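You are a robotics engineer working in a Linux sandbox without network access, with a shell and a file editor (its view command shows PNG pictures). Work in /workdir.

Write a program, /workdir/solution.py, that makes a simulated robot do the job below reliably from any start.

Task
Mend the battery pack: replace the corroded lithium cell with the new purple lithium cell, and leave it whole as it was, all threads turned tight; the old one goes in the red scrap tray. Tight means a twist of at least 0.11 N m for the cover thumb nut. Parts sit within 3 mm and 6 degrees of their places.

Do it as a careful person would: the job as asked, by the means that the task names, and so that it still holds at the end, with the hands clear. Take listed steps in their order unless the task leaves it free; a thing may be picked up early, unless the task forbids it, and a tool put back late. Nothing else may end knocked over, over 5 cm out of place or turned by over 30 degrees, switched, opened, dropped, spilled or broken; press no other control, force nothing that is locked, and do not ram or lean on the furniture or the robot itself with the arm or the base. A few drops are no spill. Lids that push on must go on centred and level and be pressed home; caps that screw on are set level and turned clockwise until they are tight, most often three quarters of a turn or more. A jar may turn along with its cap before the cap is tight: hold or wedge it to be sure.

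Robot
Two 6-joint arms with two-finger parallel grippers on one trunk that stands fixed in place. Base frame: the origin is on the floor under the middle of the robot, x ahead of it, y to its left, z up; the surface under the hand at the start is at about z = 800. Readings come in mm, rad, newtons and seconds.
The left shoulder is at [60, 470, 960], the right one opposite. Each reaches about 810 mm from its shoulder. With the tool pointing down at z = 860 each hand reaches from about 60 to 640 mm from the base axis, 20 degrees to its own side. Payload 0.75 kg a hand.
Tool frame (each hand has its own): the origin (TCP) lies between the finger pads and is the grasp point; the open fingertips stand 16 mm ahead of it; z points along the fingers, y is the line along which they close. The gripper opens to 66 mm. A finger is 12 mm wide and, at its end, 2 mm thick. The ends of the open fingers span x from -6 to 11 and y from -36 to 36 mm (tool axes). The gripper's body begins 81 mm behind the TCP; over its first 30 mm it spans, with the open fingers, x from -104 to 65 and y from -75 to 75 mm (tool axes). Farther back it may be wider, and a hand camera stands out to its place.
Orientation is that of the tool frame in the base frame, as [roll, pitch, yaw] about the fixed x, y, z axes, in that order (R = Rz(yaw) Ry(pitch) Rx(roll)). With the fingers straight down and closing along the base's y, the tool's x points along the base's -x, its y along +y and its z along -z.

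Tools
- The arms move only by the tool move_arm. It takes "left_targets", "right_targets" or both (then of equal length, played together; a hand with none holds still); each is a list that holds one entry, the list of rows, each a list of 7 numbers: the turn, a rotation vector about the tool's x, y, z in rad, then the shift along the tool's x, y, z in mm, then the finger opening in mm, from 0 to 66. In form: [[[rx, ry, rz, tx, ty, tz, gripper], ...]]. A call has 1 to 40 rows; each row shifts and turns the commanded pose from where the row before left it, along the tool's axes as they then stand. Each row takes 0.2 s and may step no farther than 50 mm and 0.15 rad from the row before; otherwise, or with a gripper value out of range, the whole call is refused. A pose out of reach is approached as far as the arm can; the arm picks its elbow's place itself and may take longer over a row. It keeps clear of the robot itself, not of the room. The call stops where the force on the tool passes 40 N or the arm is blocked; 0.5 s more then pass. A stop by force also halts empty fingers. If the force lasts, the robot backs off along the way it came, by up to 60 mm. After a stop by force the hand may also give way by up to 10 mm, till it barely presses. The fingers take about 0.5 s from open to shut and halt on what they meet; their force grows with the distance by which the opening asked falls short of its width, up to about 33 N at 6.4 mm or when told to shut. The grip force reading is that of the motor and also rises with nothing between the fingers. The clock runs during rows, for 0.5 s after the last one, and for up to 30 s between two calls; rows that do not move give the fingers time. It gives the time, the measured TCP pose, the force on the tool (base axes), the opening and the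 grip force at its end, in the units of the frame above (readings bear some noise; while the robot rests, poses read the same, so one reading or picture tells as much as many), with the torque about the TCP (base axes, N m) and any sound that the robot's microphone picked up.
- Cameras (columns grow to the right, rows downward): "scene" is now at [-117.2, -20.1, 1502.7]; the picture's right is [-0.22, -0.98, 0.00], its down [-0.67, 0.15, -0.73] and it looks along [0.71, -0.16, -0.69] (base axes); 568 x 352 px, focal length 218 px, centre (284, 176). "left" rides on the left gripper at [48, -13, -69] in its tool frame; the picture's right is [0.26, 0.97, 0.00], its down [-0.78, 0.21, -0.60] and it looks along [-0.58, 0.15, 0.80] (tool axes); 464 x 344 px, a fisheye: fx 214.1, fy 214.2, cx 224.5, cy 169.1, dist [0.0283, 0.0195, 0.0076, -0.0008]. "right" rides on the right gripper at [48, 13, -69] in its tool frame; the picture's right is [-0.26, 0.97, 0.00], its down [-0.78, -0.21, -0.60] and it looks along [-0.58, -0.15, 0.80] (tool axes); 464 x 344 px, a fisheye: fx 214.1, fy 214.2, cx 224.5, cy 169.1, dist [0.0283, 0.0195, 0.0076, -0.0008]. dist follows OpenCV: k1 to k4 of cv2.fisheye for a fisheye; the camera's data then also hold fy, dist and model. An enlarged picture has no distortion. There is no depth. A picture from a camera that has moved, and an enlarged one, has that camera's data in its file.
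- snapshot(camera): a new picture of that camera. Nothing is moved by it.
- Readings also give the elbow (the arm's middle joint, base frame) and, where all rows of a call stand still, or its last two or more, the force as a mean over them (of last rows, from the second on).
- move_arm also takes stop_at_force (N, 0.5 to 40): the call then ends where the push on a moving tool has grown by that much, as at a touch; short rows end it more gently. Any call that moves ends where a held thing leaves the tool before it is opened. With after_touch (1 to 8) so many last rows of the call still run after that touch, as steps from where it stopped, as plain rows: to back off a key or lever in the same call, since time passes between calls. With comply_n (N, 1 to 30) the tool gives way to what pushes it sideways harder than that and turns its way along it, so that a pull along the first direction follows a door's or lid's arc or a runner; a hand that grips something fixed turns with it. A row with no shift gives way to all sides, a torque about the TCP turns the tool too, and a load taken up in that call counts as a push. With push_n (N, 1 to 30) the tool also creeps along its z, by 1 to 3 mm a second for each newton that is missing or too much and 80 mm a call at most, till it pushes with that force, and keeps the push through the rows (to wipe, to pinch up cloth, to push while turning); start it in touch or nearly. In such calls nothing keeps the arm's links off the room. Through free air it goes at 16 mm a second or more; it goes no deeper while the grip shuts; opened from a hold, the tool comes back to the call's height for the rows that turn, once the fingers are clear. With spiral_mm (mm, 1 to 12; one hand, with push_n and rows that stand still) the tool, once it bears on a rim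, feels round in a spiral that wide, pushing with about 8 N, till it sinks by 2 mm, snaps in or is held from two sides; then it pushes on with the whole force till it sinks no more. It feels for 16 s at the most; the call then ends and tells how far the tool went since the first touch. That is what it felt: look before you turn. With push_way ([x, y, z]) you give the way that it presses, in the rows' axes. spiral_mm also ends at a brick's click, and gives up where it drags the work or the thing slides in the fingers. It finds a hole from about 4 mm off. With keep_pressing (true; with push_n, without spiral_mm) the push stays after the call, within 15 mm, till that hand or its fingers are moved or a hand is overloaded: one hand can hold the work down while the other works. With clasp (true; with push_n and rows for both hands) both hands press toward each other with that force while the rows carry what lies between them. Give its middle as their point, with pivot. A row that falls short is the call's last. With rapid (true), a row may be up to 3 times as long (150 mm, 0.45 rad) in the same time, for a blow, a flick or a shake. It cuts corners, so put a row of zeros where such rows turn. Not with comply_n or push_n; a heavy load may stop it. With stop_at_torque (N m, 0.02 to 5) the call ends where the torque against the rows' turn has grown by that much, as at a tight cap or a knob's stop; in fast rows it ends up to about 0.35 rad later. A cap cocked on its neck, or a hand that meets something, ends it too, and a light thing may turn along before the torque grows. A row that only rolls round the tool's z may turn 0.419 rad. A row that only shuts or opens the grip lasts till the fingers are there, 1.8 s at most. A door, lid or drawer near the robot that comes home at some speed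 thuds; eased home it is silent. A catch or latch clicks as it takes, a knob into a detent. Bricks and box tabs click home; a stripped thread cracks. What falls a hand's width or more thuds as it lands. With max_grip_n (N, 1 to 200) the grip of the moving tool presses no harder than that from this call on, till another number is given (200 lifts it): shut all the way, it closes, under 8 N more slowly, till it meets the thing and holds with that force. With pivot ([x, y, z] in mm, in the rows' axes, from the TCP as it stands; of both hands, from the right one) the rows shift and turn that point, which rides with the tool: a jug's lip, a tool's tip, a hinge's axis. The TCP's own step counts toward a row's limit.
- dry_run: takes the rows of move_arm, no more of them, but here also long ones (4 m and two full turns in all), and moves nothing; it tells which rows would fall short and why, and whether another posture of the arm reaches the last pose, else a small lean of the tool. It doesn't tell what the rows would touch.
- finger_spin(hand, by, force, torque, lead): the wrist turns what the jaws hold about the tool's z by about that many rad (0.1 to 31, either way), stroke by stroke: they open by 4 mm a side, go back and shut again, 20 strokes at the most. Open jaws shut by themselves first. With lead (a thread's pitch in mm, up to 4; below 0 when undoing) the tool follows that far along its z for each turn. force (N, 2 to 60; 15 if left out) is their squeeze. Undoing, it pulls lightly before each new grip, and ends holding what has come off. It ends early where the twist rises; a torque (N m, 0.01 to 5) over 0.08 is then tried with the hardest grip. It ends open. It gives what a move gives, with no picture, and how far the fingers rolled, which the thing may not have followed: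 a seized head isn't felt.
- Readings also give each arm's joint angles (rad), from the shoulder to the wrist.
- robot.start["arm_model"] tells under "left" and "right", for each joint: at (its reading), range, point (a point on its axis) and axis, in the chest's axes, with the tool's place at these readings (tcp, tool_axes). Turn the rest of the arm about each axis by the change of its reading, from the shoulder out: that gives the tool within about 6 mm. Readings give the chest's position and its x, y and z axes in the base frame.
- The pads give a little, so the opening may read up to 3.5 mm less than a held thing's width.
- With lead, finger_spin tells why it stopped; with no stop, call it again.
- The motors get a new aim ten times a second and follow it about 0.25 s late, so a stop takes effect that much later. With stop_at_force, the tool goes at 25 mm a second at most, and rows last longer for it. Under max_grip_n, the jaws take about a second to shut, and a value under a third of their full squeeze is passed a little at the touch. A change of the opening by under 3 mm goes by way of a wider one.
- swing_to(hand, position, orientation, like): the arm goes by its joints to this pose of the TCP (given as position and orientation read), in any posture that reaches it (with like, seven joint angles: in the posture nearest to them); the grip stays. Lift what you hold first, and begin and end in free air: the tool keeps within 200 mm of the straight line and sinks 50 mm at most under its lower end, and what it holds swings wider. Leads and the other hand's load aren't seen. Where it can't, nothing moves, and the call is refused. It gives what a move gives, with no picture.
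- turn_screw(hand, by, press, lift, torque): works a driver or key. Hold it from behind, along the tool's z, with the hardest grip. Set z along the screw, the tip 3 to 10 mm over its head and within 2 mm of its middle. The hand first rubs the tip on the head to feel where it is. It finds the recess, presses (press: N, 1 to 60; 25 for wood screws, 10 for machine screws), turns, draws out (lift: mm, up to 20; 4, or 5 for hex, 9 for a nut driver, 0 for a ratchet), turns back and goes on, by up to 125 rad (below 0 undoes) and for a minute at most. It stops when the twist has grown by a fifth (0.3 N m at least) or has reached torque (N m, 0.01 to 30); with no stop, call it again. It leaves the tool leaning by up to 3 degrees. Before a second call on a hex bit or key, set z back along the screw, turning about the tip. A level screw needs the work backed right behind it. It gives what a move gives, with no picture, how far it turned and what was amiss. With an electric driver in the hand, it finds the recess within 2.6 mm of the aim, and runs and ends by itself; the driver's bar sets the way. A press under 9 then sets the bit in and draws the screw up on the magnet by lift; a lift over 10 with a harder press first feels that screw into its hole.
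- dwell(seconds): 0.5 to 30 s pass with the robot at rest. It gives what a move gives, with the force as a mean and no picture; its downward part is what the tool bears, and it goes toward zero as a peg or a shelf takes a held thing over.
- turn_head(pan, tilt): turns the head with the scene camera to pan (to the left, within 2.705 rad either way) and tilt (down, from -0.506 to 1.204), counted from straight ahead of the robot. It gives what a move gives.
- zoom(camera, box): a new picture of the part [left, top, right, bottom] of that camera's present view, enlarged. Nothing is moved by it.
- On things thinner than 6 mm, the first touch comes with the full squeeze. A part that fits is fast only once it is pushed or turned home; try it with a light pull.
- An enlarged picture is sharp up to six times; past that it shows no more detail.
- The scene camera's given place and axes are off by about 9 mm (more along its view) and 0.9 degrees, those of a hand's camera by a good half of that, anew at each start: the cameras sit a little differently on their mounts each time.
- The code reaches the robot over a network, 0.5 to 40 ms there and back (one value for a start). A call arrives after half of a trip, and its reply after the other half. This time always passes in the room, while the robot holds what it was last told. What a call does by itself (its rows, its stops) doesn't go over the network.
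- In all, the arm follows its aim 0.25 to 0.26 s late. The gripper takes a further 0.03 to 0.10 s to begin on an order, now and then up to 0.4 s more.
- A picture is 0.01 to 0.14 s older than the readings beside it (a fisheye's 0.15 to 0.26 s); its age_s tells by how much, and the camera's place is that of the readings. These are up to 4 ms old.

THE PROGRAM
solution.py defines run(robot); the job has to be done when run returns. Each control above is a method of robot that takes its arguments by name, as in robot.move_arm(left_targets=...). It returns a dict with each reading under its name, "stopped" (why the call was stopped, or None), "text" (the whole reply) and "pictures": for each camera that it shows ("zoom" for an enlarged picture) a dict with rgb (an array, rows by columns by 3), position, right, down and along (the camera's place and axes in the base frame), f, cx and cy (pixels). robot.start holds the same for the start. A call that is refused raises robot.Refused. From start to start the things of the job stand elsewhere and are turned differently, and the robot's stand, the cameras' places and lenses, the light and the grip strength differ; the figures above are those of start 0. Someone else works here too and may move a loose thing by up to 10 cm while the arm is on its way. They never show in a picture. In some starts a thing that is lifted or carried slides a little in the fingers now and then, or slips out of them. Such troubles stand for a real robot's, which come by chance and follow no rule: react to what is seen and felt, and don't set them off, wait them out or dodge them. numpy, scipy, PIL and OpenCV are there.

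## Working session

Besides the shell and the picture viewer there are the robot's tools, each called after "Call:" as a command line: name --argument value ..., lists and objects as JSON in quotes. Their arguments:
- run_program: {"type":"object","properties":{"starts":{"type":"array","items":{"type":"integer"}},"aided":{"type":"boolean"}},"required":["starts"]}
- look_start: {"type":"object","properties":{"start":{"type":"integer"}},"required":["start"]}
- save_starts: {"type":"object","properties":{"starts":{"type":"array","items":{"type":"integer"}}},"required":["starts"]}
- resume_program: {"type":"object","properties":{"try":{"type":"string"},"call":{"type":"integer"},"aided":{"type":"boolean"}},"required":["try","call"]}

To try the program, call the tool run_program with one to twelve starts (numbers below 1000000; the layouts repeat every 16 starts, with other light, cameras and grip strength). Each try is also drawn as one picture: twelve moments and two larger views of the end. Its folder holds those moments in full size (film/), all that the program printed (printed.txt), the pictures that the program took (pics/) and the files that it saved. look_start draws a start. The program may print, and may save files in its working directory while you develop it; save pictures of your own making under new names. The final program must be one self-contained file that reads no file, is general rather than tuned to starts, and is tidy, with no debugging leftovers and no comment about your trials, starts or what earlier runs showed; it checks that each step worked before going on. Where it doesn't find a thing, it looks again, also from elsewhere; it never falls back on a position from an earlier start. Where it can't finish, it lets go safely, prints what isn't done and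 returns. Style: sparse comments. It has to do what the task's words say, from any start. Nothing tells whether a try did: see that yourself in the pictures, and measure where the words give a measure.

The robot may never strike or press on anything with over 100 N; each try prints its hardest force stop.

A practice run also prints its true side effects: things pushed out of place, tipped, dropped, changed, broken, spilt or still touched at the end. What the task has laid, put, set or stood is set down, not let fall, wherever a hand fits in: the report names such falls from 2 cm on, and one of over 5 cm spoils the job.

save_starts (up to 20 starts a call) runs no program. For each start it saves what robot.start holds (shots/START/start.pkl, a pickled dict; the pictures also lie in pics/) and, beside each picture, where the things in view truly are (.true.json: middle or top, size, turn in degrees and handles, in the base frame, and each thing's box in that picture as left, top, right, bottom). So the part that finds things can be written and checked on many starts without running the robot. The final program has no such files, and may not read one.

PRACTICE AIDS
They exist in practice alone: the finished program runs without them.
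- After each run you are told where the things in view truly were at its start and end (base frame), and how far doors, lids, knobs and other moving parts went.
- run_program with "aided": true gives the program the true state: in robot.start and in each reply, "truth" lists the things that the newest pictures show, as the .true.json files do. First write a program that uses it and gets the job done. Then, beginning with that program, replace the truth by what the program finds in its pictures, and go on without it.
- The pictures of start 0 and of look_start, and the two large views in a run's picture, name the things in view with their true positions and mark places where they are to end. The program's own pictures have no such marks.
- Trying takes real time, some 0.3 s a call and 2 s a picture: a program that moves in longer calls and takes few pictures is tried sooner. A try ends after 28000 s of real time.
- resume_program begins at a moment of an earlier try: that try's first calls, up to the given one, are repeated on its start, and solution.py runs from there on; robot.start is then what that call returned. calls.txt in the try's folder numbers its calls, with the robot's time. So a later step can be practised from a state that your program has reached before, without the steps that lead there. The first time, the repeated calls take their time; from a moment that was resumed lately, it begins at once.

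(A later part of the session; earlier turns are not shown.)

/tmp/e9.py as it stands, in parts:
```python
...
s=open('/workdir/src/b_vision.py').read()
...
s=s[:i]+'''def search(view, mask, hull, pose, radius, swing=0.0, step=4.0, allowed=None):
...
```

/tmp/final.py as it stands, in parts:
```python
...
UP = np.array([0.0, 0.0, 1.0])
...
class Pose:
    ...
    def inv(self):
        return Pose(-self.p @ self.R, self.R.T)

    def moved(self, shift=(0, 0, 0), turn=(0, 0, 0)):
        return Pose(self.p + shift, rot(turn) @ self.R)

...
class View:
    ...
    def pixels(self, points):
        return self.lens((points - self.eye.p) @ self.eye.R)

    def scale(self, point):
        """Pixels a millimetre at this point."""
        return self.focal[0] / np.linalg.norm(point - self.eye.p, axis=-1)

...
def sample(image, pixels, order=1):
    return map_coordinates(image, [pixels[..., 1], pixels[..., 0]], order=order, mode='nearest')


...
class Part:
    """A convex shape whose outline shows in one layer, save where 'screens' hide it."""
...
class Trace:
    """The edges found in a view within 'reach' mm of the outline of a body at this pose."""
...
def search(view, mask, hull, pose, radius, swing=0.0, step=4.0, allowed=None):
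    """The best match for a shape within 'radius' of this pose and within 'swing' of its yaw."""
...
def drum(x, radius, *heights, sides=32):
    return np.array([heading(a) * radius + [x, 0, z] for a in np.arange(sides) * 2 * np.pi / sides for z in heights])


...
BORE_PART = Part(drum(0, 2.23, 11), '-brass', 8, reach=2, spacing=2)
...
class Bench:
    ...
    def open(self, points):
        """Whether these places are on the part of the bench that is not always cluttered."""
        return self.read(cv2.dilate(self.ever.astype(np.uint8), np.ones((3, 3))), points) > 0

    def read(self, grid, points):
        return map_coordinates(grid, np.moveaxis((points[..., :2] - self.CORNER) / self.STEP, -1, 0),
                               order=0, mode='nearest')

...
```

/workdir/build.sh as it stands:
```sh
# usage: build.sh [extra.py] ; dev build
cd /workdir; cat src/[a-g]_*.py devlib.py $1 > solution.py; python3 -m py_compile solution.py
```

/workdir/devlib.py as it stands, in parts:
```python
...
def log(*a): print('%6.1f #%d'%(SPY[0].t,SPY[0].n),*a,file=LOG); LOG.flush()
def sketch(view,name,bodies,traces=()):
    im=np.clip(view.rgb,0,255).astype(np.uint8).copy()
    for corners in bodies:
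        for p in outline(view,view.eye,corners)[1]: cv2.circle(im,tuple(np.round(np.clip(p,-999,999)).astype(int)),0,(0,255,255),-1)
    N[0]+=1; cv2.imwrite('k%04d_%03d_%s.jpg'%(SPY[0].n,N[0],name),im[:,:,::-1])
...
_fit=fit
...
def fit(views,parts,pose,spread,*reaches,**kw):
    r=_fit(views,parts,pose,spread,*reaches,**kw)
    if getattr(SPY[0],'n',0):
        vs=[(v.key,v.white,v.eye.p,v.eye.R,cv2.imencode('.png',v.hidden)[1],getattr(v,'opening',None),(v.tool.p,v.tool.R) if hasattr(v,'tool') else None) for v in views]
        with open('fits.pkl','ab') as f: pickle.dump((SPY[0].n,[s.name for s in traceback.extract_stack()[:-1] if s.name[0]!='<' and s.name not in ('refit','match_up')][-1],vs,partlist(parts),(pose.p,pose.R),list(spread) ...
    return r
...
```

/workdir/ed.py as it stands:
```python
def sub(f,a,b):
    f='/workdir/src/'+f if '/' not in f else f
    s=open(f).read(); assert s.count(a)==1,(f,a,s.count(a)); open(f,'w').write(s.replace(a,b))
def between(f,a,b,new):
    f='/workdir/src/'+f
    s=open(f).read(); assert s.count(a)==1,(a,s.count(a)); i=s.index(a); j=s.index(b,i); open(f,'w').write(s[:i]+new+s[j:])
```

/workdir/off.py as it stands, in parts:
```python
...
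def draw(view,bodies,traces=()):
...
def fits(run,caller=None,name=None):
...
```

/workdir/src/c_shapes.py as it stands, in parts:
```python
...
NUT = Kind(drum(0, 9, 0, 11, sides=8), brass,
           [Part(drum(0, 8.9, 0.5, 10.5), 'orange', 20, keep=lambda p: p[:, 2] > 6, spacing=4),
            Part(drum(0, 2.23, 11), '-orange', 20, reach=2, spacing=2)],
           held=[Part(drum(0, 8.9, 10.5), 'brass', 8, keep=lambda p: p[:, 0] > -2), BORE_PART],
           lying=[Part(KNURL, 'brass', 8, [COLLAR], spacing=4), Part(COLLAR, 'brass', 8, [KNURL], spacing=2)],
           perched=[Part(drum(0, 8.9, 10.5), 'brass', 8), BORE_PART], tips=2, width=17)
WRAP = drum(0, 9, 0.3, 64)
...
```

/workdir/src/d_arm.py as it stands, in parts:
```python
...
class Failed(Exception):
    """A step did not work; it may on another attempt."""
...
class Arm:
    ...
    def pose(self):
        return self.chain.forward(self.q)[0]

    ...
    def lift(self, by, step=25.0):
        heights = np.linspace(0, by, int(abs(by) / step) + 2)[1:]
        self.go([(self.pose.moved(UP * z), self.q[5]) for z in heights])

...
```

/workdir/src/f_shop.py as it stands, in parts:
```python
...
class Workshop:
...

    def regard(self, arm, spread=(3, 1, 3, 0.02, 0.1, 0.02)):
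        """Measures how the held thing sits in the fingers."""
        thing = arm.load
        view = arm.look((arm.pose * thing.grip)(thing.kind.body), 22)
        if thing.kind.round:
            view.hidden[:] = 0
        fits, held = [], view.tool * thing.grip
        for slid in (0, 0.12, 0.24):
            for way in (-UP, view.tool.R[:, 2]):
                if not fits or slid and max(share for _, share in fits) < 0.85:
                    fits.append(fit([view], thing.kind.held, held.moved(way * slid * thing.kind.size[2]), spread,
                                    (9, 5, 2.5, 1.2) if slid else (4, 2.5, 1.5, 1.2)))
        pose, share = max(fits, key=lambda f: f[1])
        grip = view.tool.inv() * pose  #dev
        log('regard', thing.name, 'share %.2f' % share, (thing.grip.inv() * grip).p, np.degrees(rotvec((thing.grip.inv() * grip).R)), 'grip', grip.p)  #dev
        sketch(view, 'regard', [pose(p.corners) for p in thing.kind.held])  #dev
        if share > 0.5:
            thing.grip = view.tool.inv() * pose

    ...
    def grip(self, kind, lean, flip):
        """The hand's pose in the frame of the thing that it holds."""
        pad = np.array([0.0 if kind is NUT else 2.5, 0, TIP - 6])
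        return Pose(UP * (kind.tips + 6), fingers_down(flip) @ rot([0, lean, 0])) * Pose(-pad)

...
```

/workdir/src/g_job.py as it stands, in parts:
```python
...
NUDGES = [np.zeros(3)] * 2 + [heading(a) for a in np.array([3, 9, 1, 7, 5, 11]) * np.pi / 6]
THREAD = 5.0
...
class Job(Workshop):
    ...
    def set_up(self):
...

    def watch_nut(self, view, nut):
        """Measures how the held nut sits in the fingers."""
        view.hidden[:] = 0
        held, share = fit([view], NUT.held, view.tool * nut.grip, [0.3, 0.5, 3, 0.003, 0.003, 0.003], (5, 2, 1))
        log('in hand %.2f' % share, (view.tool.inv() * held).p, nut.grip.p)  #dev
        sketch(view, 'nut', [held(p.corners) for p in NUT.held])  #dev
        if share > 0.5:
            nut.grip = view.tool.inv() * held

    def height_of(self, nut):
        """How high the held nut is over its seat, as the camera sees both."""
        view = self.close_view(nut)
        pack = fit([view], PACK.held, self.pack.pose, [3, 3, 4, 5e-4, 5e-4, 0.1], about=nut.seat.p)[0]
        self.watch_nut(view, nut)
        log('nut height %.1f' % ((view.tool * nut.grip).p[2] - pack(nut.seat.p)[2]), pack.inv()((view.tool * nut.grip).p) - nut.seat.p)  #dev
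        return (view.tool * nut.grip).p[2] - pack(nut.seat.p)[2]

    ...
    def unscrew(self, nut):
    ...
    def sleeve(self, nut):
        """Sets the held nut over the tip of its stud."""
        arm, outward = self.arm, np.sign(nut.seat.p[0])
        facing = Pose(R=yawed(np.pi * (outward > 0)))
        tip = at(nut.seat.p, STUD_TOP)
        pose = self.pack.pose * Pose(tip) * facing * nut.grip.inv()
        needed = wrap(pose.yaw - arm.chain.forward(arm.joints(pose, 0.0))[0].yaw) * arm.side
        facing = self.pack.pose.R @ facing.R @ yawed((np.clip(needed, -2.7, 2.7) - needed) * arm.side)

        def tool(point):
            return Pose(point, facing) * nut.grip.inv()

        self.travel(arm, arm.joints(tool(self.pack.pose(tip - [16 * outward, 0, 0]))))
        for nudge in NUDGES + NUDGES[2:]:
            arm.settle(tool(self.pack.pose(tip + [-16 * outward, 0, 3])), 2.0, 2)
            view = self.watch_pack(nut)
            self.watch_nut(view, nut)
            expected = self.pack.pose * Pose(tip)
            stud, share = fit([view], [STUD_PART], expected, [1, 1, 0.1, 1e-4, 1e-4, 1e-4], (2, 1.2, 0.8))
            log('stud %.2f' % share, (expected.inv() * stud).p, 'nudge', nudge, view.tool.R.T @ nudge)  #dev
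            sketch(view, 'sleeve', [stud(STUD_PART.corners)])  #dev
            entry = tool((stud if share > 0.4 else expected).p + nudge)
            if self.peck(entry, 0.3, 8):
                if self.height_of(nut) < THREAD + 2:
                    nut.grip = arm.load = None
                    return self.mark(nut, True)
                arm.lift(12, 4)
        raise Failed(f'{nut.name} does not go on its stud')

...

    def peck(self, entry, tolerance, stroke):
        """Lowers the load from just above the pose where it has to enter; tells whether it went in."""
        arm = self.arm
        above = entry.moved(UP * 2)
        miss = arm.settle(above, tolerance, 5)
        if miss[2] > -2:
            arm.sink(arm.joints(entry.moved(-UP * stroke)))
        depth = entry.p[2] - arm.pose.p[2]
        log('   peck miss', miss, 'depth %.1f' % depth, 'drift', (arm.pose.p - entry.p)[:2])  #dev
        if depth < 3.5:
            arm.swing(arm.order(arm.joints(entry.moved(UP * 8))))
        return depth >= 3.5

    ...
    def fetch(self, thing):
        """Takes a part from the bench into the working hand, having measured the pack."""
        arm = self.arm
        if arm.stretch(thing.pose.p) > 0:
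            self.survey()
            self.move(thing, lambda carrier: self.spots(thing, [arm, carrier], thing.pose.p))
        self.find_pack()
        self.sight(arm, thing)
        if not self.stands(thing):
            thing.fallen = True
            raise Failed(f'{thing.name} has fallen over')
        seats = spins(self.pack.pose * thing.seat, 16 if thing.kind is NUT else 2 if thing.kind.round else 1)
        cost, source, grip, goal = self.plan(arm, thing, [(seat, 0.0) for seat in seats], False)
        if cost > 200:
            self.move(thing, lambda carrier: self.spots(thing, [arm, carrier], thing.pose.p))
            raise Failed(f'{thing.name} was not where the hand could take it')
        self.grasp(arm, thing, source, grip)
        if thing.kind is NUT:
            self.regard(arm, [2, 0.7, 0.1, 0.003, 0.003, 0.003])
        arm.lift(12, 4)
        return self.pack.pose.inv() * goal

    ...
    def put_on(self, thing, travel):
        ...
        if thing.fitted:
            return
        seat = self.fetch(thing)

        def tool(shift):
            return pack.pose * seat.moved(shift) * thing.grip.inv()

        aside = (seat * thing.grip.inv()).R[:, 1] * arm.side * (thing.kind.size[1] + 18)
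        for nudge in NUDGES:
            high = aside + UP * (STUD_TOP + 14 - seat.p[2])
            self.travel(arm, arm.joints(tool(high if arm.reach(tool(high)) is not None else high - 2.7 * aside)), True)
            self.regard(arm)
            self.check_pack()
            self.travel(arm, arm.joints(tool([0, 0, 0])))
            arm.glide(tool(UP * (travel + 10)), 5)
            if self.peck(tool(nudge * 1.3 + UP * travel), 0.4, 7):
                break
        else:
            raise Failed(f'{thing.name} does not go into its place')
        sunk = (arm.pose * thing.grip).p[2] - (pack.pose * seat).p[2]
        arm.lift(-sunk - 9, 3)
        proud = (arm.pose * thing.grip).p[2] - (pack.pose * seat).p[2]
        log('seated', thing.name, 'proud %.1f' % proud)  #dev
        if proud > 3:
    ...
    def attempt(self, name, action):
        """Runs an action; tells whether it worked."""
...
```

View /tmp/m.png

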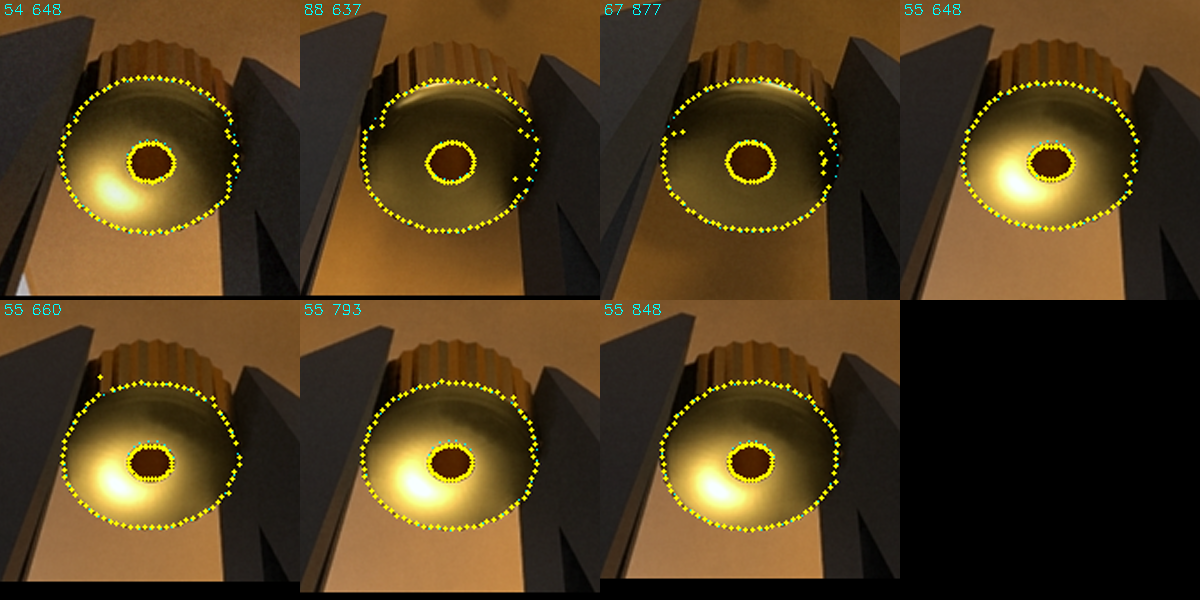

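```bash
cd /workdir && cat > /tmp/flex5.py <<'E'
exec(open('/workdir/off.py').read())
import re
V=lambda s:np.array([float(x) for x in s.split()])
D=[]
for run in ['037_start49','040_start54','040_start88','040_start59','040_start57','040_start67','040_start60','040_start55','040_start58']:
    L=open('runs/%s/log.txt'%run).read().split('\n'); info={}
    for i,l in enumerate(L):
        if re.search(r' stud [01]\.',l):
            n=int(re.search(r'#(\d+)',l).group(1)); b=re.findall(r'\[(.*?)\]',l)
            pk=next(x for x in L[i:] if 'peck' in x); pb=re.findall(r'\[(.*?)\]',pk)
            info[n]=V(b[2]),float(pk.split('depth')[1].split()[0]),V(pb[0]),V(pb[1]),V(b[0])
    for r in fits(run,['watch_nut'],['NUT.held']):
        if r.n in info and not (run[-2:]=='55' and 690<r.n<790): r.views[0].hidden[:]=0; D.append((run,r,info[r.n]))
for R,z,reach in ((8.45,11,2),(8.45,10.6,2),(8.55,10.6,2),(8.55,10.3,2),(8.65,10.6,2)):
    H=[Part(drum(0,R,z),'brass',8,spacing=4),BORE_PART]
    rows=[]
    for run,r,(nud,depth,miss,drift,st) in D:
        v=r.views[0]; g0=v.tool.inv()*r.pose
        held,sh=_fit([v],H,v.tool*Pose([0,0,17],g0.R),[3,1,3,1e-3,1e-3,1e-3],(5,2,1,1))
        new,old=(v.tool.inv()*held).p,(v.tool.inv()*r.result).p
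        off=new-old+nud-v.tool.R.T@miss*[1,1,0]
        rows.append([*new,sh,*off[:2],depth+off[2],*(v.tool.R.T@np.r_[drift,0])[:2]])
        if (R,z)==(8.55,10.6): print(run[-2:],r.n,np.array(rows[-1]))
    A=np.array(rows); hit=A[:,6]>2.2
    print(R,z,'y %.2f±%.2f share %.2f min %.2f'%(A[:,1].mean(),A[:,1].std(),A[:,3].mean(),A[:,3].min()),'miss %.2f±%.2f hit %.2f±%.2f'%(A[~hit,6].mean(),A[~hit,6].std(),A[hit,6].mean(),A[hit,6].std()),'hit off+drift',(A[hit,4:6]+A[hit,7:9]).mean(0),(A[hit,4:6]+A[hit,7:9]).std(0))
E
python3 /tmp/flex5.py
```

```text
8.45 11 y -0.31±0.08 share 0.94 min 0.81 miss -1.25±0.52 hit 2.99±0.34 hit off+drift [ 1.89 -0.62] [0.55 0.44]
8.45 10.6 y -0.35±0.08 share 0.94 min 0.84 miss -0.94±1.54 hit 2.63±0.25 hit off+drift [ 1.99 -0.55] [0.56 0.4 ]
49 712 [ 0.25 -0.08 16.71  0.86  1.59 -0.03  3.86  0.23 -0.18]
49 900 [ 1.66 -0.17 15.56  0.92  3.09 -0.42  3.18 -0.54  0.15]
54 648 [ 0.91 -0.26 15.34  0.97  3.47 -0.7  -0.6   0.93 -0.3 ]
88 637 [ 1.71 -0.1  12.66  0.96  4.03 -1.19 -1.17  0.34  0.56]
88 805 [ 1.9  -0.23 14.46  0.9   3.44 -1.08  2.79 -1.67 -0.01]
88 1059 [ 1.81 -0.18 14.41  0.9   1.77 -0.5   3.23 -1.03 -0.3 ]
59 538 [ 1.1  -0.15 15.78  0.85  3.15 -0.91 -1.31  0.99 -0.22]
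59 550 [ 1.11 -0.18 15.71  0.83  2.63 -0.82 -1.42  1.17  0.08]
59 560 [ 1.08 -0.18 15.71  0.85  1.7  -1.17  3.26 -0.75  0.44]
59 750 [ 1.78 -0.27 14.78  0.93  2.35 -0.95  2.94 -0.21 -0.02]
57 647 [ 1.85 -0.23 15.69  0.92  1.07 -0.07  3.57 -0.05  0.16]
57 851 [ 0.97 -0.34 14.36  0.94  1.93 -0.45  2.96 -0.68  0.72]
67 695 [ 1.07 -0.08 15.74  0.97  1.49 -0.25  3.54 -0.26  0.13]
67 877 [-1.27 -0.09 14.71  0.94  3.38 -0.65 -1.24 -0.21  0.97]
60 559 [-1.66 -0.39 14.51  0.94  2.88 -0.52  3.27 -1.05  0.43]
60 758 [ 1.87 -0.18 14.75  0.93  2.49 -0.64 -1.49  0.49 -1.37]
60 770 [ 1.84 -0.18 14.81  0.94  2.53 -0.59 -1.56  1.25 -0.39]
60 778 [ 1.96 -0.22 14.6   0.96  1.61 -0.23  3.07 -0.5  -0.73]
55 648 [ 0.23 -0.11 18.27  0.98  1.93 -0.52  0.08  0.71 -0.14]
55 660 [ 0.28 -0.12 18.22  1.    1.98 -0.37  0.02  1.09  0.27]
55 676 [ 0.27 -0.13 18.21  1.    1.01 -0.86 -0.21  1.01 -0.76]
55 684 [ 0.28 -0.15 18.23  1.    3.06 -0.62 -0.09  1.11 -0.37]
55 793 [ 0.51 -0.2  18.01  0.99  2.94 -1.57 -0.28  0.67 -0.38]
55 848 [ 0.66 -0.28 14.96  1.    2.46 -0.61  3.53 -0.3  -0.17]
55 1038 [ 1.23 -0.31 15.33  0.94  2.7  -0.84  3.49 -1.25 -0.12]
58 690 [-0.32 -0.16 15.39  0.98  2.21 -0.51 -1.13  2.16 -0.74]
58 700 [-0.31 -0.17 15.38  0.96  2.19 -0.33  3.63 -0.34 -0.14]
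58 892 [ 0.25 -0.35 14.93  0.93  1.44 -0.49  3.4  -0.55 -0.27]
8.55 10.6 y -0.20±0.08 share 0.94 min 0.83 miss -0.80±0.61 hit 3.31±0.29 hit off+drift [ 1.52 -0.52] [0.52 0.42]
8.55 10.3 y -0.21±0.09 share 0.94 min 0.84 miss -1.05±0.62 hit 3.04±0.27 hit off+drift [ 1.58 -0.54] [0.54 0.42]
8.65 10.6 y -0.05±0.09 share 0.94 min 0.82 miss 0.03±0.61 hit 4.12±0.28 hit off+drift [ 1.   -0.38] [0.51 0.41]
```

```bash
cd /workdir && python3 - <<'E'
from ed import *
sub('c_shapes.py',"perched=[Part(drum(0, 8.9, 10.5), 'brass', 8), BORE_PART]","perched=[Part(drum(0, 8.65, 10.6), 'brass', 8, spacing=4), BORE_PART]")
between('g_job.py','    def watch_nut(','    def height_of(','''    def watch_nut(self, view, nut):
        """Measures how the held nut sits in the fingers, against the cover."""
        view.hidden[:] = 0
        fits = [fit([view], NUT.perched, view.tool * nut.grip.moved(UP * slid), [3, 0.5, 3, 0.001, 0.001, 0.001],
                    (5, 2, 1, 1)) for slid in (0, 3)]
        held, share = max(fits, key=lambda f: f[1])
        log('in hand %.2f' % share, (view.tool.inv() * held).p, nut.grip.p, 'bore', sample(view.smooth[..., 0], view.pixels(held(drum(0, 1, 11)))).mean().round())  #dev
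        sketch(view, 'nut', [held(p.corners) for p in NUT.perched])  #dev
        if share < 0.55:
            raise Failed(f'{nut.name} sits askew in the fingers')
        nut.grip = view.tool.inv() * held

''')
sub('g_job.py','''        if thing.kind is NUT:
            self.regard(arm, [2, 0.7, 0.1, 0.003, 0.003, 0.003])
''','')
sub('g_job.py','''        for nudge in NUDGES + NUDGES[2:]:
''','''        for nudge in NUDGES:
''')
sub('g_job.py','''            if self.peck(entry, 0.3, 8):
                if self.height_of(nut) < THREAD + 2:''','''            if self.peck(entry, 0.3, 2.3):
                if self.height_of(nut) < THREAD + 1.8:''')
sub('g_job.py','def peck(self, entry, tolerance, stroke):','def peck(self, entry, tolerance, enough):')
sub('g_job.py','entry.moved(-UP * stroke)','entry.moved(-UP * 7)')
sub('g_job.py','if depth < 3.5:','if depth < enough:')
sub('g_job.py','return depth >= 3.5','return depth >= enough')
sub('g_job.py','nudge * 1.3 + UP * travel), 0.4, 7)','nudge * 1.3 + UP * travel), 0.4, 3.5)')
sub('f_shop.py','def regard(self, arm, spread=(3, 1, 3, 0.02, 0.1, 0.02)):','def regard(self, arm):')
sub('f_shop.py','''                    fits.append(fit([view], thing.kind.held, held.moved(way * slid * thing.kind.size[2]), spread,
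                                    (9, 5, 2.5, 1.2) if slid else (4, 2.5, 1.5, 1.2)))''','''                    fits.append(fit([view], thing.kind.held, held.moved(way * slid * thing.kind.size[2]),
                                    [3, 1, 3, 0.02, 0.1, 0.02], (9, 5, 2.5, 1.2) if slid else (4, 2.5, 1.5, 1.2)))''')
E
cat > /tmp/h1.py <<'E'
def main(job,k):
    rng=np.random.default_rng(int(abs(job.arms[0].read[0])*1e4))
    job.set_up(); arm=job.arm
    job.unscrew(job.nuts[0]); job.unscrew(job.nuts[1])
    peck=job.peck
    for rep in range(2):
        for nut in job.nuts:
            left=[11]
            def mypeck(entry,tol,enough):
                d=np.r_[rng.uniform(-1.8,1.8),rng.uniform(-1.5,1.5),0]
                if left[0]==11: d*=0
                e=entry.moved(entry.R@d*[1,1,0]); ok=peck(e,tol,-9); depth=e.p[2]-arm.pose.p[2]; drift=e.R.T@(arm.pose.p-e.p)
                h=job.height_of(nut)
                log('DATA',nut.name[-1],*np.round([*d[:2],depth,h,*drift[:2],*nut.grip.p],2))
                arm.lift(12,4); left[0]-=1
                return False
            job.peck=mypeck
            NUDGES[:]=[np.zeros(3)]*11
            def go(): job.fetch(nut); job.sleeve(nut)
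            job.attempt('sleeve',go); job.attempt('recover',job.recover)
E
sh build.sh /tmp/h1.py
```

```text
(no output)
```

Call:
run_program --starts '[54,55,58,59]'

```text
start 54: the program ran to its end; ended at 967 s after 1053 calls; force stops 0; side effects: none; picture: runs/041_start54/film.png
truly, at the start (base frame, mm): battery case middle [291.0, 28.0, 849.0], turned -80.0 degrees; purple lithium cell middle [389.0, -114.0, 832.0], turned 85.0 degrees; orange battery cover middle [291.0, 28.0, 865.0], turned -80.0 degrees; cover thumb nut middle [283.0, 75.0, 894.0], turned -80.0 degrees; cover thumb nut middle [299.0, -18.0, 894.0], turned -80.0 degrees; red scrap tray top [292.0, -115.0, 804.0], turned -21.0 degrees; red scrap tray middle [292.0, -115.0, 812.0], turned -21.0 degrees; parts scale tare button middle [524.0, 75.0, 819.0], slid to -0.0 (shut 0.0, open 2.0); steel parts dish middle [570.0, -100.0, 821.0], turned -90.0 degrees; purple spare board middle [495.0, 295.0, 804.0], turned -113.0 degrees; pliers middle [581.0, 229.0, 807.0], turned 2.0 degrees; parts scale middle [610.0, 130.0, 809.0], turned -90.0 degrees
truly, at the end (base frame, mm): battery case middle [256.0, 103.0, 849.0], turned -63.0 degrees; purple lithium cell middle [389.0, -114.0, 832.0], turned 85.0 degrees; orange battery cover middle [256.0, 103.0, 865.0], turned -63.0 degrees; cover thumb nut middle [318.0, 232.0, 805.0], turned 61.0 degrees; cover thumb nut middle [423.0, 108.0, 805.0], turned 67.0 degrees; red scrap tray top [292.0, -115.0, 804.0], turned -21.0 degrees; purple spare board middle [495.0, 295.0, 804.0], turned -113.0 degrees; silver rechargeable cell middle [540.0, 330.0, 807.0], turned 169.0 degrees; pliers middle [581.0,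 229.0, 807.0], turned 2.0 degrees; parts scale tare button middle [524.0, 75.0, 819.0], slid to -0.0 (shut 0.0, open 2.0); blue rechargeable cell middle [570.0, 330.0, 807.0], turned 174.0 degrees; green rechargeable cell middle [600.0, 330.0, 807.0], turned -180.0 degrees; parts scale middle [610.0, 130.0, 809.0], turned -90.0 degrees; circuit board with a cold joint middle [550.0, 470.0, 806.0], turned -84.0 degrees; flux pen middle [604.0, 387.0, 807.0], turned -97.0 degrees; red scrap tray middle [292.0, -115.0, 812.0], turned -21.0 degrees
truly, parts that move: parts scale tare button slides from 0 (shut) to 2 (open) mm: -0 at the start, -0 to -0 on the way, -0 at the end; top drawer unit drawer slides from 0 (shut) to 455 (open) mm: 0 at the start, 0 to 0 on the way, 0 at the end
sleeve: thumb nut 1 does not go on its stud
sleeve: thumb nut 2 does not go on its stud
sleeve: thumb nut 1 does not go on its stud
sleeve: thumb nut 2 does not go on its stud

start 55: the program ran to its end; ended at 1057 s after 1156 calls; force stops 0; side effects: none; picture: runs/041_start55/film.png
truly, at the start (base frame, mm): battery case middle [289.0, 10.0, 849.0], turned -80.0 degrees; purple lithium cell middle [441.0, -70.0, 832.0], turned 52.0 degrees; orange battery cover middle [289.0, 10.0, 865.0], turned -80.0 degrees; cover thumb nut middle [281.0, 56.0, 894.0], turned -80.0 degrees; cover thumb nut middle [297.0, -36.0, 894.0], turned -80.0 degrees; red scrap tray top [414.0, -226.0, 804.0], turned 24.0 degrees; red scrap tray middle [414.0, -226.0, 812.0], turned 24.0 degrees; steel parts dish middle [570.0, -200.0, 821.0], turned -90.0 degrees; purple spare board middle [495.0, 195.0, 804.0], turned -113.0 degrees; parts scale middle [610.0, 30.0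, 809.0], turned -90.0 degrees; pliers middle [581.0, 129.0, 807.0], turned 2.0 degrees; silver rechargeable cell middle [540.0, 230.0, 807.0], turned 169.0 degrees; blue rechargeable cell middle [570.0, 230.0, 807.0], turned 174.0 degrees
truly, at the end (base frame, mm): battery case middle [279.0, 30.0, 849.0], turned -72.0 degrees; purple lithium cell middle [441.0, -70.0, 832.0], turned 52.0 degrees; orange battery cover middle [280.0, 30.0, 865.0], turned -72.0 degrees; cover thumb nut middle [287.0, 187.0, 805.0], turned 90.0 degrees; cover thumb nut middle [425.0, 47.0, 805.0], turned 67.0 degrees; red scrap tray top [414.0, -226.0, 804.0], turned 24.0 degrees; purple spare board middle [495.0, 195.0, 804.0], turned -113.0 degrees; silver rechargeable cell middle [540.0, 230.0, 807.0], turned 169.0 degrees; blue rechargeable cell middle [570.0, 230.0, 807.0], turned 174.0 degrees; pliers middle [581.0, 129.0, 807.0], turned 2.0 degrees; green rechargeable cell middle [600.0, 230.0, 807.0], turned -180.0 degrees; circuit board with a cold joint middle [550.0, 370.0, 806.0], turned -84.0 degrees; red scrap tray middle [414.0, -226.0, 812.0], turned 24.0 degrees; flux pen middle [604.0, 287.0, 807.0], turned -97.0 degrees; parts scale middle [610.0, 30.0, 809.0], turned -90.0 degrees; brass wool tip cleaner middle [560.0, 485.0, 814.0], turned -90.0 degrees
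truly, parts that move: parts scale tare button slides from 0 (shut) to 2 (open) mm: -0 at the start, -0 to -0 on the way, -0 at the end
sleeve: thumb nut 1 does not go on its stud
sleeve: thumb nut 2 does not go on its stud
sleeve: thumb nut 1 does not go on its stud
sleeve: thumb nut 2 does not go on its stud

start 58: the program ran to its end; ended at 1030 s after 1096 calls; force stops 1, the hardest at 42 N; side effects: none; picture: runs/041_start58/film.png
truly, at the start (base frame, mm): battery case middle [444.0, -121.0, 849.0], turned -89.0 degrees; purple lithium cell middle [325.0, -87.0, 832.0], turned -143.0 degrees; orange battery cover middle [444.0, -121.0, 865.0], turned -89.0 degrees; cover thumb nut middle [446.0, -168.0, 894.0], turned -89.0 degrees; red scrap tray top [293.0, -205.0, 804.0], turned 88.0 degrees; parts scale tare button middle [524.0, -25.0, 819.0], slid to -0.0 (shut 0.0, open 2.0); red scrap tray middle [293.0, -205.0, 812.0], turned 88.0 degrees; purple spare board middle [495.0, 195.0, 804.0], turned -113.0 degrees; pliers middle [581.0, 129.0, 807.0], turned 2.0 degrees; parts scale middle [610.0, 30.0, 809.0], turned -90.0 degrees; silver rechargeable cell middle [540.0, 230.0, 807.0], turned 169.0 degrees; blue rechargeable cell middle [570.0, 230.0, 807.0], turned 174.0 degrees; green rechargeable cell middle [600.0, 230.0, 807.0], turned 180.0 degrees; steel parts dish middle [570.0, -200.0, 821.0], turned -90.0 degrees; flux pen middle [604.0, 287.0, 807.0], turned -97.0 degrees; circuit board with a cold joint middle [550.0, 370.0, 806.0], turned -84.0 degrees
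truly, at the end (base frame, mm): battery case middle [299.0, 84.0, 849.0], turned -69.0 degrees; purple lithium cell middle [325.0, -87.0, 832.0], turned -143.0 degrees; orange battery cover middle [299.0, 84.0, 865.0], turned -69.0 degrees; cover thumb nut middle [292.0, 241.0, 805.0], turned 108.0 degrees; cover thumb nut middle [443.0, 133.0, 805.0], turned 21.0 degrees; red scrap tray top [293.0, -205.0, 804.0], turned 88.0 degrees; purple spare board middle [495.0, 195.0, 804.0], turned -113.0 degrees; silver rechargeable cell middle [540.0, 230.0, 807.0], turned 169.0 degrees; blue rechargeable cell middle [570.0, 230.0, 807.0], turned 174.0 degrees; red scrap tray middle [293.0, -205.0, 812.0], turned 88.0 degrees; circuit board with a cold joint middle [550.0, 370.0, 806.0], turned -84.0 degrees; wing nut middle [508.0, 435.0, 807.0], turned -50.0 degrees; pliers middle [581.0, 129.0, 807.0], turned 2.0 degrees; green rechargeable cell middle [600.0, 230.0, 807.0], turned 180.0 degrees; flux pen middle [604.0, 287.0, 807.0], turned -97.0 degrees; parts scale tare button middle [524.0, -25.0, 819.0], slid to -0.0 (shut 0.0, open 2.0)
truly, parts that move: parts scale tare button slides from 0 (shut) to 2 (open) mm: -0 at the start, -0 to -0 on the way, -0 at the end
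sleeve: thumb nut 1 does not go on its stud
sleeve: thumb nut 2 does not go on its stud
sleeve: thumb nut 1 does not go on its stud
sleeve: thumb nut 2 does not go on its stud

start 59: the program ran to its end; ended at 933 s after 995 calls; force stops 1, the hardest at 42 N; side effects: none; picture: runs/041_start59/film.png
truly, at the start (base frame, mm): battery case middle [300.0, 198.0, 849.0], turned -79.0 degrees; purple lithium cell middle [269.0, 76.0, 832.0], turned 1.0 degrees; orange battery cover middle [300.0, 198.0, 865.0], turned -79.0 degrees; cover thumb nut middle [291.0, 244.0, 894.0], turned -79.0 degrees; cover thumb nut middle [309.0, 151.0, 894.0], turned -79.0 degrees; red scrap tray top [322.0, -53.0, 804.0], turned 148.0 degrees; purple spare board middle [495.0, 345.0, 804.0], turned -113.0 degrees; silver rechargeable cell middle [540.0, 380.0, 807.0], turned 169.0 degrees; blue rechargeable cell middle [570.0, 380.0, 807.0], turned 174.0 degrees
truly, at the end (base frame, mm): battery case middle [245.0, 280.0, 849.0], turned -64.0 degrees; purple lithium cell middle [269.0, 76.0, 832.0], turned 1.0 degrees; orange battery cover middle [245.0, 281.0, 865.0], turned -63.0 degrees; cover thumb nut middle [329.0, 410.0, 805.0], turned 157.0 degrees; cover thumb nut middle [372.0, 115.0, 805.0], turned -135.0 degrees; red scrap tray top [322.0, -53.0, 804.0], turned 148.0 degrees; purple spare board middle [495.0, 345.0, 804.0], turned -113.0 degrees; silver rechargeable cell middle [540.0, 380.0, 807.0], turned 169.0 degrees; blue rechargeable cell middle [570.0, 380.0, 807.0], turned 174.0 degrees; circuit board with a cold joint middle [550.0, 520.0, 806.0], turned -84.0 degrees; green rechargeable cell middle [600.0, 380.0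, 807.0], turned -180.0 degrees; pliers middle [581.0, 279.0, 807.0], turned 2.0 degrees; flux pen middle [604.0, 437.0, 807.0], turned -97.0 degrees; brass wool tip cleaner middle [560.0, 635.0, 814.0], turned -90.0 degrees; charger spring contact middle [692.0, 355.0, 828.0], slid to -0.0 (shut 0.0, open 4.0); parts scale middle [610.0, 180.0, 809.0], turned -90.0 degrees
truly, parts that move: parts scale tare button slides from 0 (shut) to 2 (open) mm: -0 at the start, -0 to -0 on the way, -0 at the end; top drawer unit drawer slides from 0 (shut) to 455 (open) mm: 0 at the start, 0 to 0 on the way, 0 at the end; charger spring contact slides from 0 (shut) to 4 (open) mm: -0 at the start, -0 to -0 on the way, -0 at the end
sleeve: thumb nut 1 does not go on its stud
sleeve: thumb nut 2 does not go on its stud
sleeve: thumb nut 1 does not go on its stud
sleeve: thumb nut 2 sits askew in the fingers
```

```bash
cd /workdir && for s in 54 55 58 59; do echo == $s; grep -E "DATA|TROUBLE|NOTE|MOVED|sight.*pack|watch share" runs/041_start$s/log.txt | awk '/watch share/{ if (match($0,/\[.*\]/)) {split(substr($0,RSTART+1,RLENGTH-2),a," "); if (a[1]*a[1]+a[2]*a[2]>6) print; next}} {print}' | cut -c1-130 | head -70; done | cut -c8- | head -150
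```

```text
#48 sight left the pack [280.2  21.6 799.8] yaw -78.8 share [0.89 0.89 0.89] moved [-0.34  0.03 -0.25]
#160 sight left the pack [276.3  22.6 799.8] yaw -82.6 share [0.87 0.87 0.87] moved [-1.1   0.23 -0.21]
#245    watch share 0.99 [1.99 2.32 0.05] 2.5
#278 sight left the pack [289.6  36.6 800.1] yaw -65.8 share [0.89 0.87 0.87] moved [ 7.5   5.74 -0.19]
#318 DATA 1 -0.0 0.0 4.68 4.41 0.12 0.32 -0.49 -0.15 16.0
#332 DATA 1 -0.13 1.09 5.81 4.21 -0.5 -0.3 -0.61 -0.11 16.23
#350 DATA 1 1.71 0.37 1.25 7.24 1.15 -0.69 -1.61 0.1 17.68
#364 DATA 1 -1.48 -0.64 5.81 3.99 0.76 0.74 -0.74 -0.08 16.48
#374 DATA 1 1.57 0.13 0.9 7.31 1.14 -0.23 -1.48 0.06 17.52
#384 DATA 1 -0.81 1.18 6.03 4.0 0.37 -0.37 -0.74 -0.08 16.51
#389    watch share 1.00 [-0.16 -2.73  0.01] 0.4
#394 DATA 1 -0.8 -0.87 5.85 3.98 -0.34 0.81 -0.75 -0.07 16.61
#404 DATA 1 1.16 0.63 1.09 7.25 1.23 -0.45 -1.45 0.08 17.63
#417 DATA 1 1.02 -0.26 1.04 7.61 0.98 -0.54 -1.4 0.06 17.5
#435 DATA 1 0.73 -1.22 0.73 7.57 1.49 -0.57 -1.22 -0.01 17.23
#447 DATA 1 0.21 -0.62 5.31 4.0 0.12 0.57 -0.56 -0.11 16.19
#448 TROUBLE sleeve thumb nut 1 does not go on its stud 
#470 sight left the pack [285.9  31.2 799.8] yaw -62.9 share [0.88 0.82 0.89] moved [-0.96 -1.12 -0.29]
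#506 DATA 2 -0.0 -0.0 3.96 4.64 0.44 -0.53 0.85 -0.21 15.53
#512    watch share 1.00 [-1.87  2.95  0.01] 0.2
#519 DATA 2 1.08 -1.29 3.76 4.4 -0.79 0.75 0.69 -0.21 15.72
#524    watch share 1.00 [-3.11  5.39  0.03] -0.1
#537 DATA 2 0.58 -0.35 4.29 4.51 -0.51 0.14 0.72 -0.21 15.63
#542    watch share 1.00 [-1.53  3.4   0.01] -0.2
#555 DATA 2 0.51 -1.0 3.72 4.5 -0.22 0.16 0.72 -0.2 15.65
#560    watch share 1.00 [-2.96  4.38  0.02] -0.0
#569 DATA 2 -0.68 1.0 -0.43 8.73 -0.74 0.01 0.43 -0.15 15.9
#585 DATA 2 1.5 0.79 4.41 4.43 -1.02 -0.62 0.65 -0.19 15.56
#590    watch share 1.00 [-2.87  4.62  0.01] -1.0
#597 DATA 2 0.67 1.13 4.4 4.26 -0.15 -0.95 0.54 -0.16 15.7
#602    watch share 1.00 [-1.87  3.48  0.02] -0.5
#609 DATA 2 0.16 -1.13 4.3 4.35 0.28 0.31 0.6 -0.19 15.55
#614    watch share 1.00 [-2.84  4.85  0.02] -0.2
#619 DATA 2 0.42 0.24 4.24 4.5 0.05 -0.69 0.67 -0.23 15.47
#624    watch share 1.00 [-2.66  4.76  0.03] -0.7
#637 DATA 2 0.04 -0.16 4.1 4.44 0.59 -0.13 0.6 -0.18 15.58
#642    watch share 1.00 [-2.96  5.92  0.01] -0.3
#655 DATA 2 0.62 -1.4 4.32 4.63 -0.1 0.85 0.73 -0.24 15.33
#656 TROUBLE sleeve thumb nut 2 does not go on its stud 
#678 sight left the pack [261.1  74.9 799.9] yaw -65.9 share [0.89 0.89 0.89] moved [-1.84  3.7  -0.11]
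#711 DATA 1 0.0 -0.0 4.57 4.34 0.21 0.2 0.43 -0.08 16.29
#723 DATA 1 -1.25 -0.66 6.03 4.38 0.43 0.49 0.44 -0.09 16.27
#741 DATA 1 1.16 0.99 5.39 4.16 -0.65 -0.73 0.28 -0.06 16.41
#746    watch share 1.00 [ 1.44 -3.22  0.01] -0.7
#754 DATA 1 -1.45 -0.89 6.09 4.11 0.33 1.04 0.15 -0.08 16.67
#764 DATA 1 -0.08 1.0 4.91 4.41 -0.01 -0.73 0.33 -0.09 16.43
#774 DATA 1 -0.07 1.28 0.62 7.68 0.75 0.58 -0.7 0.09 17.94
#784 DATA 1 -0.61 0.82 5.44 4.19 0.64 0.07 0.25 -0.09 16.62
#796 DATA 1 1.64 1.37 0.53 7.54 1.84 -0.41 -0.23 -0.0 17.26
#806 DATA 1 0.67 -0.34 5.42 4.22 -0.73 0.29 0.2 -0.08 16.6
#818 DATA 1 1.62 -0.43 0.53 7.51 1.23 -0.39 -0.38 0.01 17.36
#833 DATA 1 -0.15 -1.41 4.86 4.25 0.06 1.06 0.2 -0.09 16.49
#834 TROUBLE sleeve thumb nut 1 does not go on its stud 
#856 sight left the pack [256.2  74.4 800. ] yaw -60.8 share [0.88 0.88 0.88] moved [ 0.21 -0.57  0.07]
#891 DATA 2 -0.0 0.0 4.14 4.53 0.35 -0.05 0.29 -0.17 15.86
#896    watch share 1.00 [-2.    3.32  0.01] -0.2
#905 DATA 2 1.39 0.52 4.43 4.47 -0.71 -0.64 0.25 -0.16 15.93
#910    watch share 1.00 [-2.39  5.08  0.02] -0.3
#923 DATA 2 1.7 -1.14 4.67 4.21 -1.38 0.85 0.1 -0.17 16.0
#928    watch share 1.00 [-2.53  3.47  0.  ] -0.3
#935 DATA 2 -0.56 -1.36 4.82 4.38 0.67 0.91 0.27 -0.18 15.84
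#940    watch share 1.00 [-2.59  4.08  0.02] -0.1
#949 DATA 2 -0.42 0.4 4.8 4.4 0.56 -0.11 0.29 -0.2 15.8
#954    watch share 1.00 [-2.93  5.53 -0.01] -0.6
#967 DATA 2 -0.77 1.31 1.45 3.48 -1.65 0.17 -3.38 0.56 20.31
#979 DATA 2 -0.42 0.64 5.27 3.86 0.31 -0.14 -3.84 0.71 21.04
#992 DATA 2 -1.37 -0.57 5.33 3.02 -0.74 -0.04 -4.17 0.74 21.58
#1010 DATA 2 -0.95 0.98 4.75 3.0 0.04 0.26 -4.4 0.75 21.91
#1022 DATA 2 1.3 0.15 7.08 2.65 1.05 -0.27 -3.42 0.62 20.39
#1040 DATA 2 -1.07 0.73 5.48 4.45 -0.32 -0.44 -3.41 0.62 20.36

#48 sight left the pack [272.7   7.7 799.6] yaw -80.1 share [0.95 0.95 0.95] moved [-0.23  0.18 -0.37]
#168 sight left the pack [272.2   7.6 799.8] yaw -81.3 share [0.95 0.95 0.95] moved [ 0.28 -0.24 -0.15]
#276 sight left the pack [271.4  10.8 799.9] yaw -80.6 share [0.99 0.99 0.99] moved [-0.63 -0.24 -0.23]
#309 DATA 1 0.0 0.0 4.53 4.18 0.31 -0.29 -0.75 -0.13 15.69
#314    watch share 1.00 [-0.15 -4.81  0.01] 0.2
#327 DATA 1 1.74 0.1 1.55 7.61 0.12 -0.42 -1.91 0.18 17.31
#346 DATA 1 -1.75 0.6 6.16 4.26 0.7 -0.12 -0.66 -0.13 15.69
#351    watch share 1.00 [-0.07 -4.78  0.01] 0.6
#359 DATA 1 -1.51 -0.13 6.5 4.04 -0.11 0.46 -0.8 -0.09 15.97
#375 DATA 1 1.78 1.33 0.56 7.89 0.97 -0.15 -1.59 0.07 17.03
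#393 DATA 1 -1.1 1.4 5.44 4.16 -0.05 -0.5 -0.75 -0.12 15.96
#409 DATA 1 -1.35 0.73 5.66 4.08 0.41 -0.41 -0.82 -0.09 16.12
#427 DATA 1 -1.34 -0.34 5.35 3.93 0.08 0.42 -0.86 -0.08 16.25
#445 DATA 1 -1.43 -1.25 5.82 4.12 0.31 0.91 -0.74 -0.09 16.17
#465 DATA 1 0.11 -0.18 5.29 4.13 -0.74 0.31 -0.8 -0.1 16.28
#470    watch share 1.00 [ 0.34 -6.7   0.  ] 0.6
#477 DATA 1 -1.06 0.38 2.46 6.31 -0.12 -0.29 -2.22 0.24 18.34
#478 TROUBLE sleeve thumb nut 1 does not go on its stud 
#500 sight left the pack [269.7  -9.6 799.9] yaw -79.2 share [0.96 0.96 0.96] moved [ 0.01  0.04 -0.02]
#538 DATA 2 0.0 0.0 4.87 4.26 -0.1 0.26 -0.2 -0.15 17.09
#543    watch share 1.00 [-1.94  5.9   0.02] -0.6
#557 DATA 2 -1.09 0.4 -2.4 5.02 -1.32 0.06 -2.89 0.53 23.06
#574 DATA 2 1.03 -1.4 2.62 5.46 -0.19 0.21 -3.07 0.53 23.27
#589 DATA 2 -1.19 -0.09 3.49 2.49 -0.46 0.16 -3.08 0.57 23.31
#608 DATA 2 0.35 1.21 3.25 5.41 -0.78 0.05 -2.92 0.54 23.08
#627 DATA 2 0.29 1.04 3.35 5.61 -0.42 0.73 -2.93 0.5 23.06
#642 DATA 2 1.52 -0.74 3.42 5.72 -0.06 0.18 -2.92 0.51 23.06
#660 DATA 2 0.93 -0.28 3.25 5.61 -0.46 0.45 -2.76 0.46 22.87
#677 DATA 2 -1.52 1.46 3.63 1.96 -0.2 -0.05 -2.92 0.52 23.14
#691 DATA 2 -0.48 -0.87 3.2 1.63 -0.46 0.01 -2.94 0.52 23.15
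#696    watch share 1.00 [ 2.42  2.94 -0.  ] 3.8
#709 DATA 2 -0.78 0.22 3.31 5.51 -0.15 -0.17 -2.87 0.5 23.05
#710 TROUBLE sleeve thumb nut 2 does not go on its stud 
#732 sight left the pack [271.4   1.1 799.8] yaw -73.7 share [0.99 0.99 0.99] moved [ 0.05  0.43 -0.26]
#769 DATA 1 -0.0 0.0 4.77 4.22 -0.01 -0.46 -0.33 -0.09 16.95
#787 DATA 1 1.02 -0.65 0.3 8.2 1.15 0.28 -1.06 0.08 17.98
#804 DATA 1 1.31 -0.47 0.63 8.15 0.54 -0.25 -1.08 0.06 18.05
#817 DATA 1 0.63 -0.38 0.49 8.07 0.56 -0.95 -1.13 0.09 18.11
#834 DATA 1 1.49 -1.36 0.59 8.32 0.43 -0.52 -0.96 0.06 17.9
#852 DATA 1 0.22 0.72 5.26 4.26 -0.68 -0.45 -0.45 -0.1 17.2
#871 DATA 1 -1.34 0.24 -0.06 8.75 0.96 -1.32 -0.26 -0.1 17.0
#889 DATA 1 -0.28 -0.94 -6.18 14.86 0.42 -0.12 -0.44 -0.06 17.23
#908 DATA 1 0.47 0.2 4.22 4.41 0.29 0.05 -0.1 -0.16 16.8
#927 DATA 1 1.5 -0.93 0.12 8.38 0.55 0.23 -0.98 0.05 18.02
#949 DATA 1 1.02 -0.89 0.22 8.5 -0.32 -0.64 -0.8 0.01 17.8
#950 TROUBLE sleeve thumb nut 1 does not go on its stud 
#972 sight left the pack [271.   -2.  799.8] yaw -73.1 share [0.98 0.98 0.98] moved [ 0.25  0.14 -0.14]
#1013 DATA 2 -0.0 -0.0 1.91 4.25 0.36 0.02 0.02 -0.16 17.87
#1018    watch share 1.00 [-1.24  2.86  0.04] -0.4
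#1023 DATA 2 0.85 -0.12 5.23 4.17 -0.94 -0.34 -0.18 -0.12 19.97
#1028    watch share 1.00 [-2.63  5.64  0.02] -0.6
#1037 DATA 2 1.08 1.14 4.04 4.29 -0.81 -0.88 -0.02 -0.16 19.78
#1043    watch share 1.00 [-1.53  3.88  0.03] -0.8
#1050 DATA 2 -0.04 1.0 4.07 4.56 0.16 -0.65 0.13 -0.21 19.53
#1055    watch share 1.00 [-1.58  4.56  0.01] -0.7
#1064 DATA 2 1.16 -1.14 3.68 4.33 -0.65 1.03 -0.03 -0.15 19.81
#1069    watch share 1.00 [-1.67  5.33  0.03] -0.2
#1078 DATA 2 0.43 0.73 4.59 4.47 -0.39 -0.81 0.01 -0.19 19.73
#1083    watch share 1.00 [-1.52  3.41  0.04] -0.5
#1090 DATA 2 -1.44 -1.32 0.05 4.72 -0.7 0.17 -2.72 0.54 23.49
#1102 DATA 2 -0.65 -0.92 3.26 2.02 -0.64 -0.06 -2.81 0.58 23.59
#1115 DATA 2 -1.29 0.0 3.47 2.38 -0.15 -0.01 -2.77 0.55 23.57
#1127 DATA 2 1.75 0.95 2.86 5.46 -0.52 0.2 -2.54 0.52 23.23
#1142 DATA 2 0.13 0.07 2.75 5.19 -0.2 0.24 -2.55 0.5 23.25
#1143 TROUBLE sleeve thumb nut 2 does not go on its stud 

#47 sight right the pack [ 431.  -129.3  799.7] yaw -86.9 share [0.88 0.88 0.88] moved [-0.21 -0.05 -0.29]
#109 sight left the pack [292.5  44.7 800.2] yaw -86.6 share [0.89 0.89 0.89] moved [-0.23 -0.39  0.21]
#225 sight left the pack [290.6  45.6 800.1] yaw -88.4 share [0.88 0.88 0.88] moved [-0.53 -0.1  -0.2 ]
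#240    watch share 1.00 [2.68 3.46 0.04] 4.5
#295    watch share 1.00 [1.81 2.25 0.02] 1.7
#337 sight left the pack [302.4  61.4 800.1] yaw -71.7 share [0.92 0.92 0.92] moved [ 4.27  3.23 -0.23]
#369 DATA 1 0.0 0.0 4.39 4.42 0.58 0.1 0.1 -0.08 15.68
#387 DATA 1 1.64 0.79 0.93 7.69 2.09 -0.7 -0.66 0.08 16.8
#405 DATA 1 -0.65 0.52 5.45 4.17 0.2 -0.34 0.01 -0.07 15.93
#415 DATA 1 0.57 0.73 5.91 4.33 -0.31 -0.9 0.18 -0.11 15.65
#433 DATA 1 1.1 0.84 5.3 4.34 -0.79 -1.01 0.06 -0.1 15.79
#445 DATA 1 -0.11 0.39 6.17 4.29 -0.63 -0.12 0.08 -0.13 15.9
```

```bash
cd /workdir && cat > /tmp/see.py <<'E'
exec(open('/workdir/off.py').read())
ims=[]
for a in sys.argv[1:]:
    run,lo,hi=a.split(':'); seen=set()
    for r in fits(run,['watch_nut']):
        if int(lo)<=r.n<=int(hi) and r.n not in seen:
            seen.add(r.n); v=r.views[0]; v.hidden[:]=0; held=r.result
            im=draw(v,[],[Trace(v,NUT.perched,held,1.)]); c=v.pixels(v.tool([0,0,6])); s=v.scale(held.p)*17
            M=np.array([[150/s,0,150-c[0]*150/s],[0,150/s,170-c[1]*150/s]])
            im=cv2.warpAffine(im,M,(300,300),flags=cv2.INTER_CUBIC); cv2.putText(im,run[-2:]+' %d '%r.n+str((v.tool.inv()*held).p.round(1)),(3,14),0,.5,(255,255,0),1); ims.append(im)
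while len(ims)%4: ims.append(ims[0]*0)
cv2.imwrite('/tmp/m.png',np.vstack([np.hstack(ims[i:i+4]) for i in range(0,len(ims),4)]))
E
python3 /tmp/see.py 041_start55:536:566 041_start54:947:972 041_start55:1076:1092; grep -E "^ *[0-9.]+ #(53[0-9]|54[0-9]|55[0-9]|56[0-9]) " runs/041_start55/log.txt | cut -c1-150
```

```text
 558.0 #536    peck miss [-0.38 -0.03 -0.16] depth 4.9 drift [ 0.25 -0.03]
 558.8 #538 in hand 0.97 [-0.2  -0.15 17.09] [-0.78 -0.02 17.89] bore 10.0
 558.8 #538 nut height 4.3 [-1.31 -0.88  4.26]
 558.8 #538 DATA 2 0.0 0.0 4.87 4.26 -0.1 0.26 -0.2 -0.15 17.09
 562.5 #543    watch share 1.00 [-1.94  5.9   0.02] -0.6
 562.5 #543 in hand 0.94 [-0.21 -0.17 17.13] [-0.2  -0.15 17.09] bore 73.0
 562.5 #543 stud 1.00 [-0.06 -0.47  0.  ] nudge [0. 0. 0.] [0. 0. 0.]
 571.1 #554    peck miss [ 0.16  0.7  -0.91] depth -2.4 drift [ 0.32 -1.29]
 572.5 #557 in hand 0.91 [-2.89  0.53 23.06] [-0.21 -0.17 17.13] bore 46.0
 572.5 #557 nut height 5.0 [6.57 0.84 5.01]
 572.5 #557 DATA 2 -1.09 0.4 -2.4 5.02 -1.32 0.06 -2.89 0.53 23.06
 576.2 #562    watch share 1.00 [0.07 0.12 0.01] 0.1
 576.2 #562 in hand 0.96 [-2.98  0.57 23.14] [-2.89  0.53 23.06] bore 70.0
 576.2 #562 stud 1.00 [-0.08 -0.54  0.  ] nudge [0. 0. 0.] [0. 0. 0.]
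```

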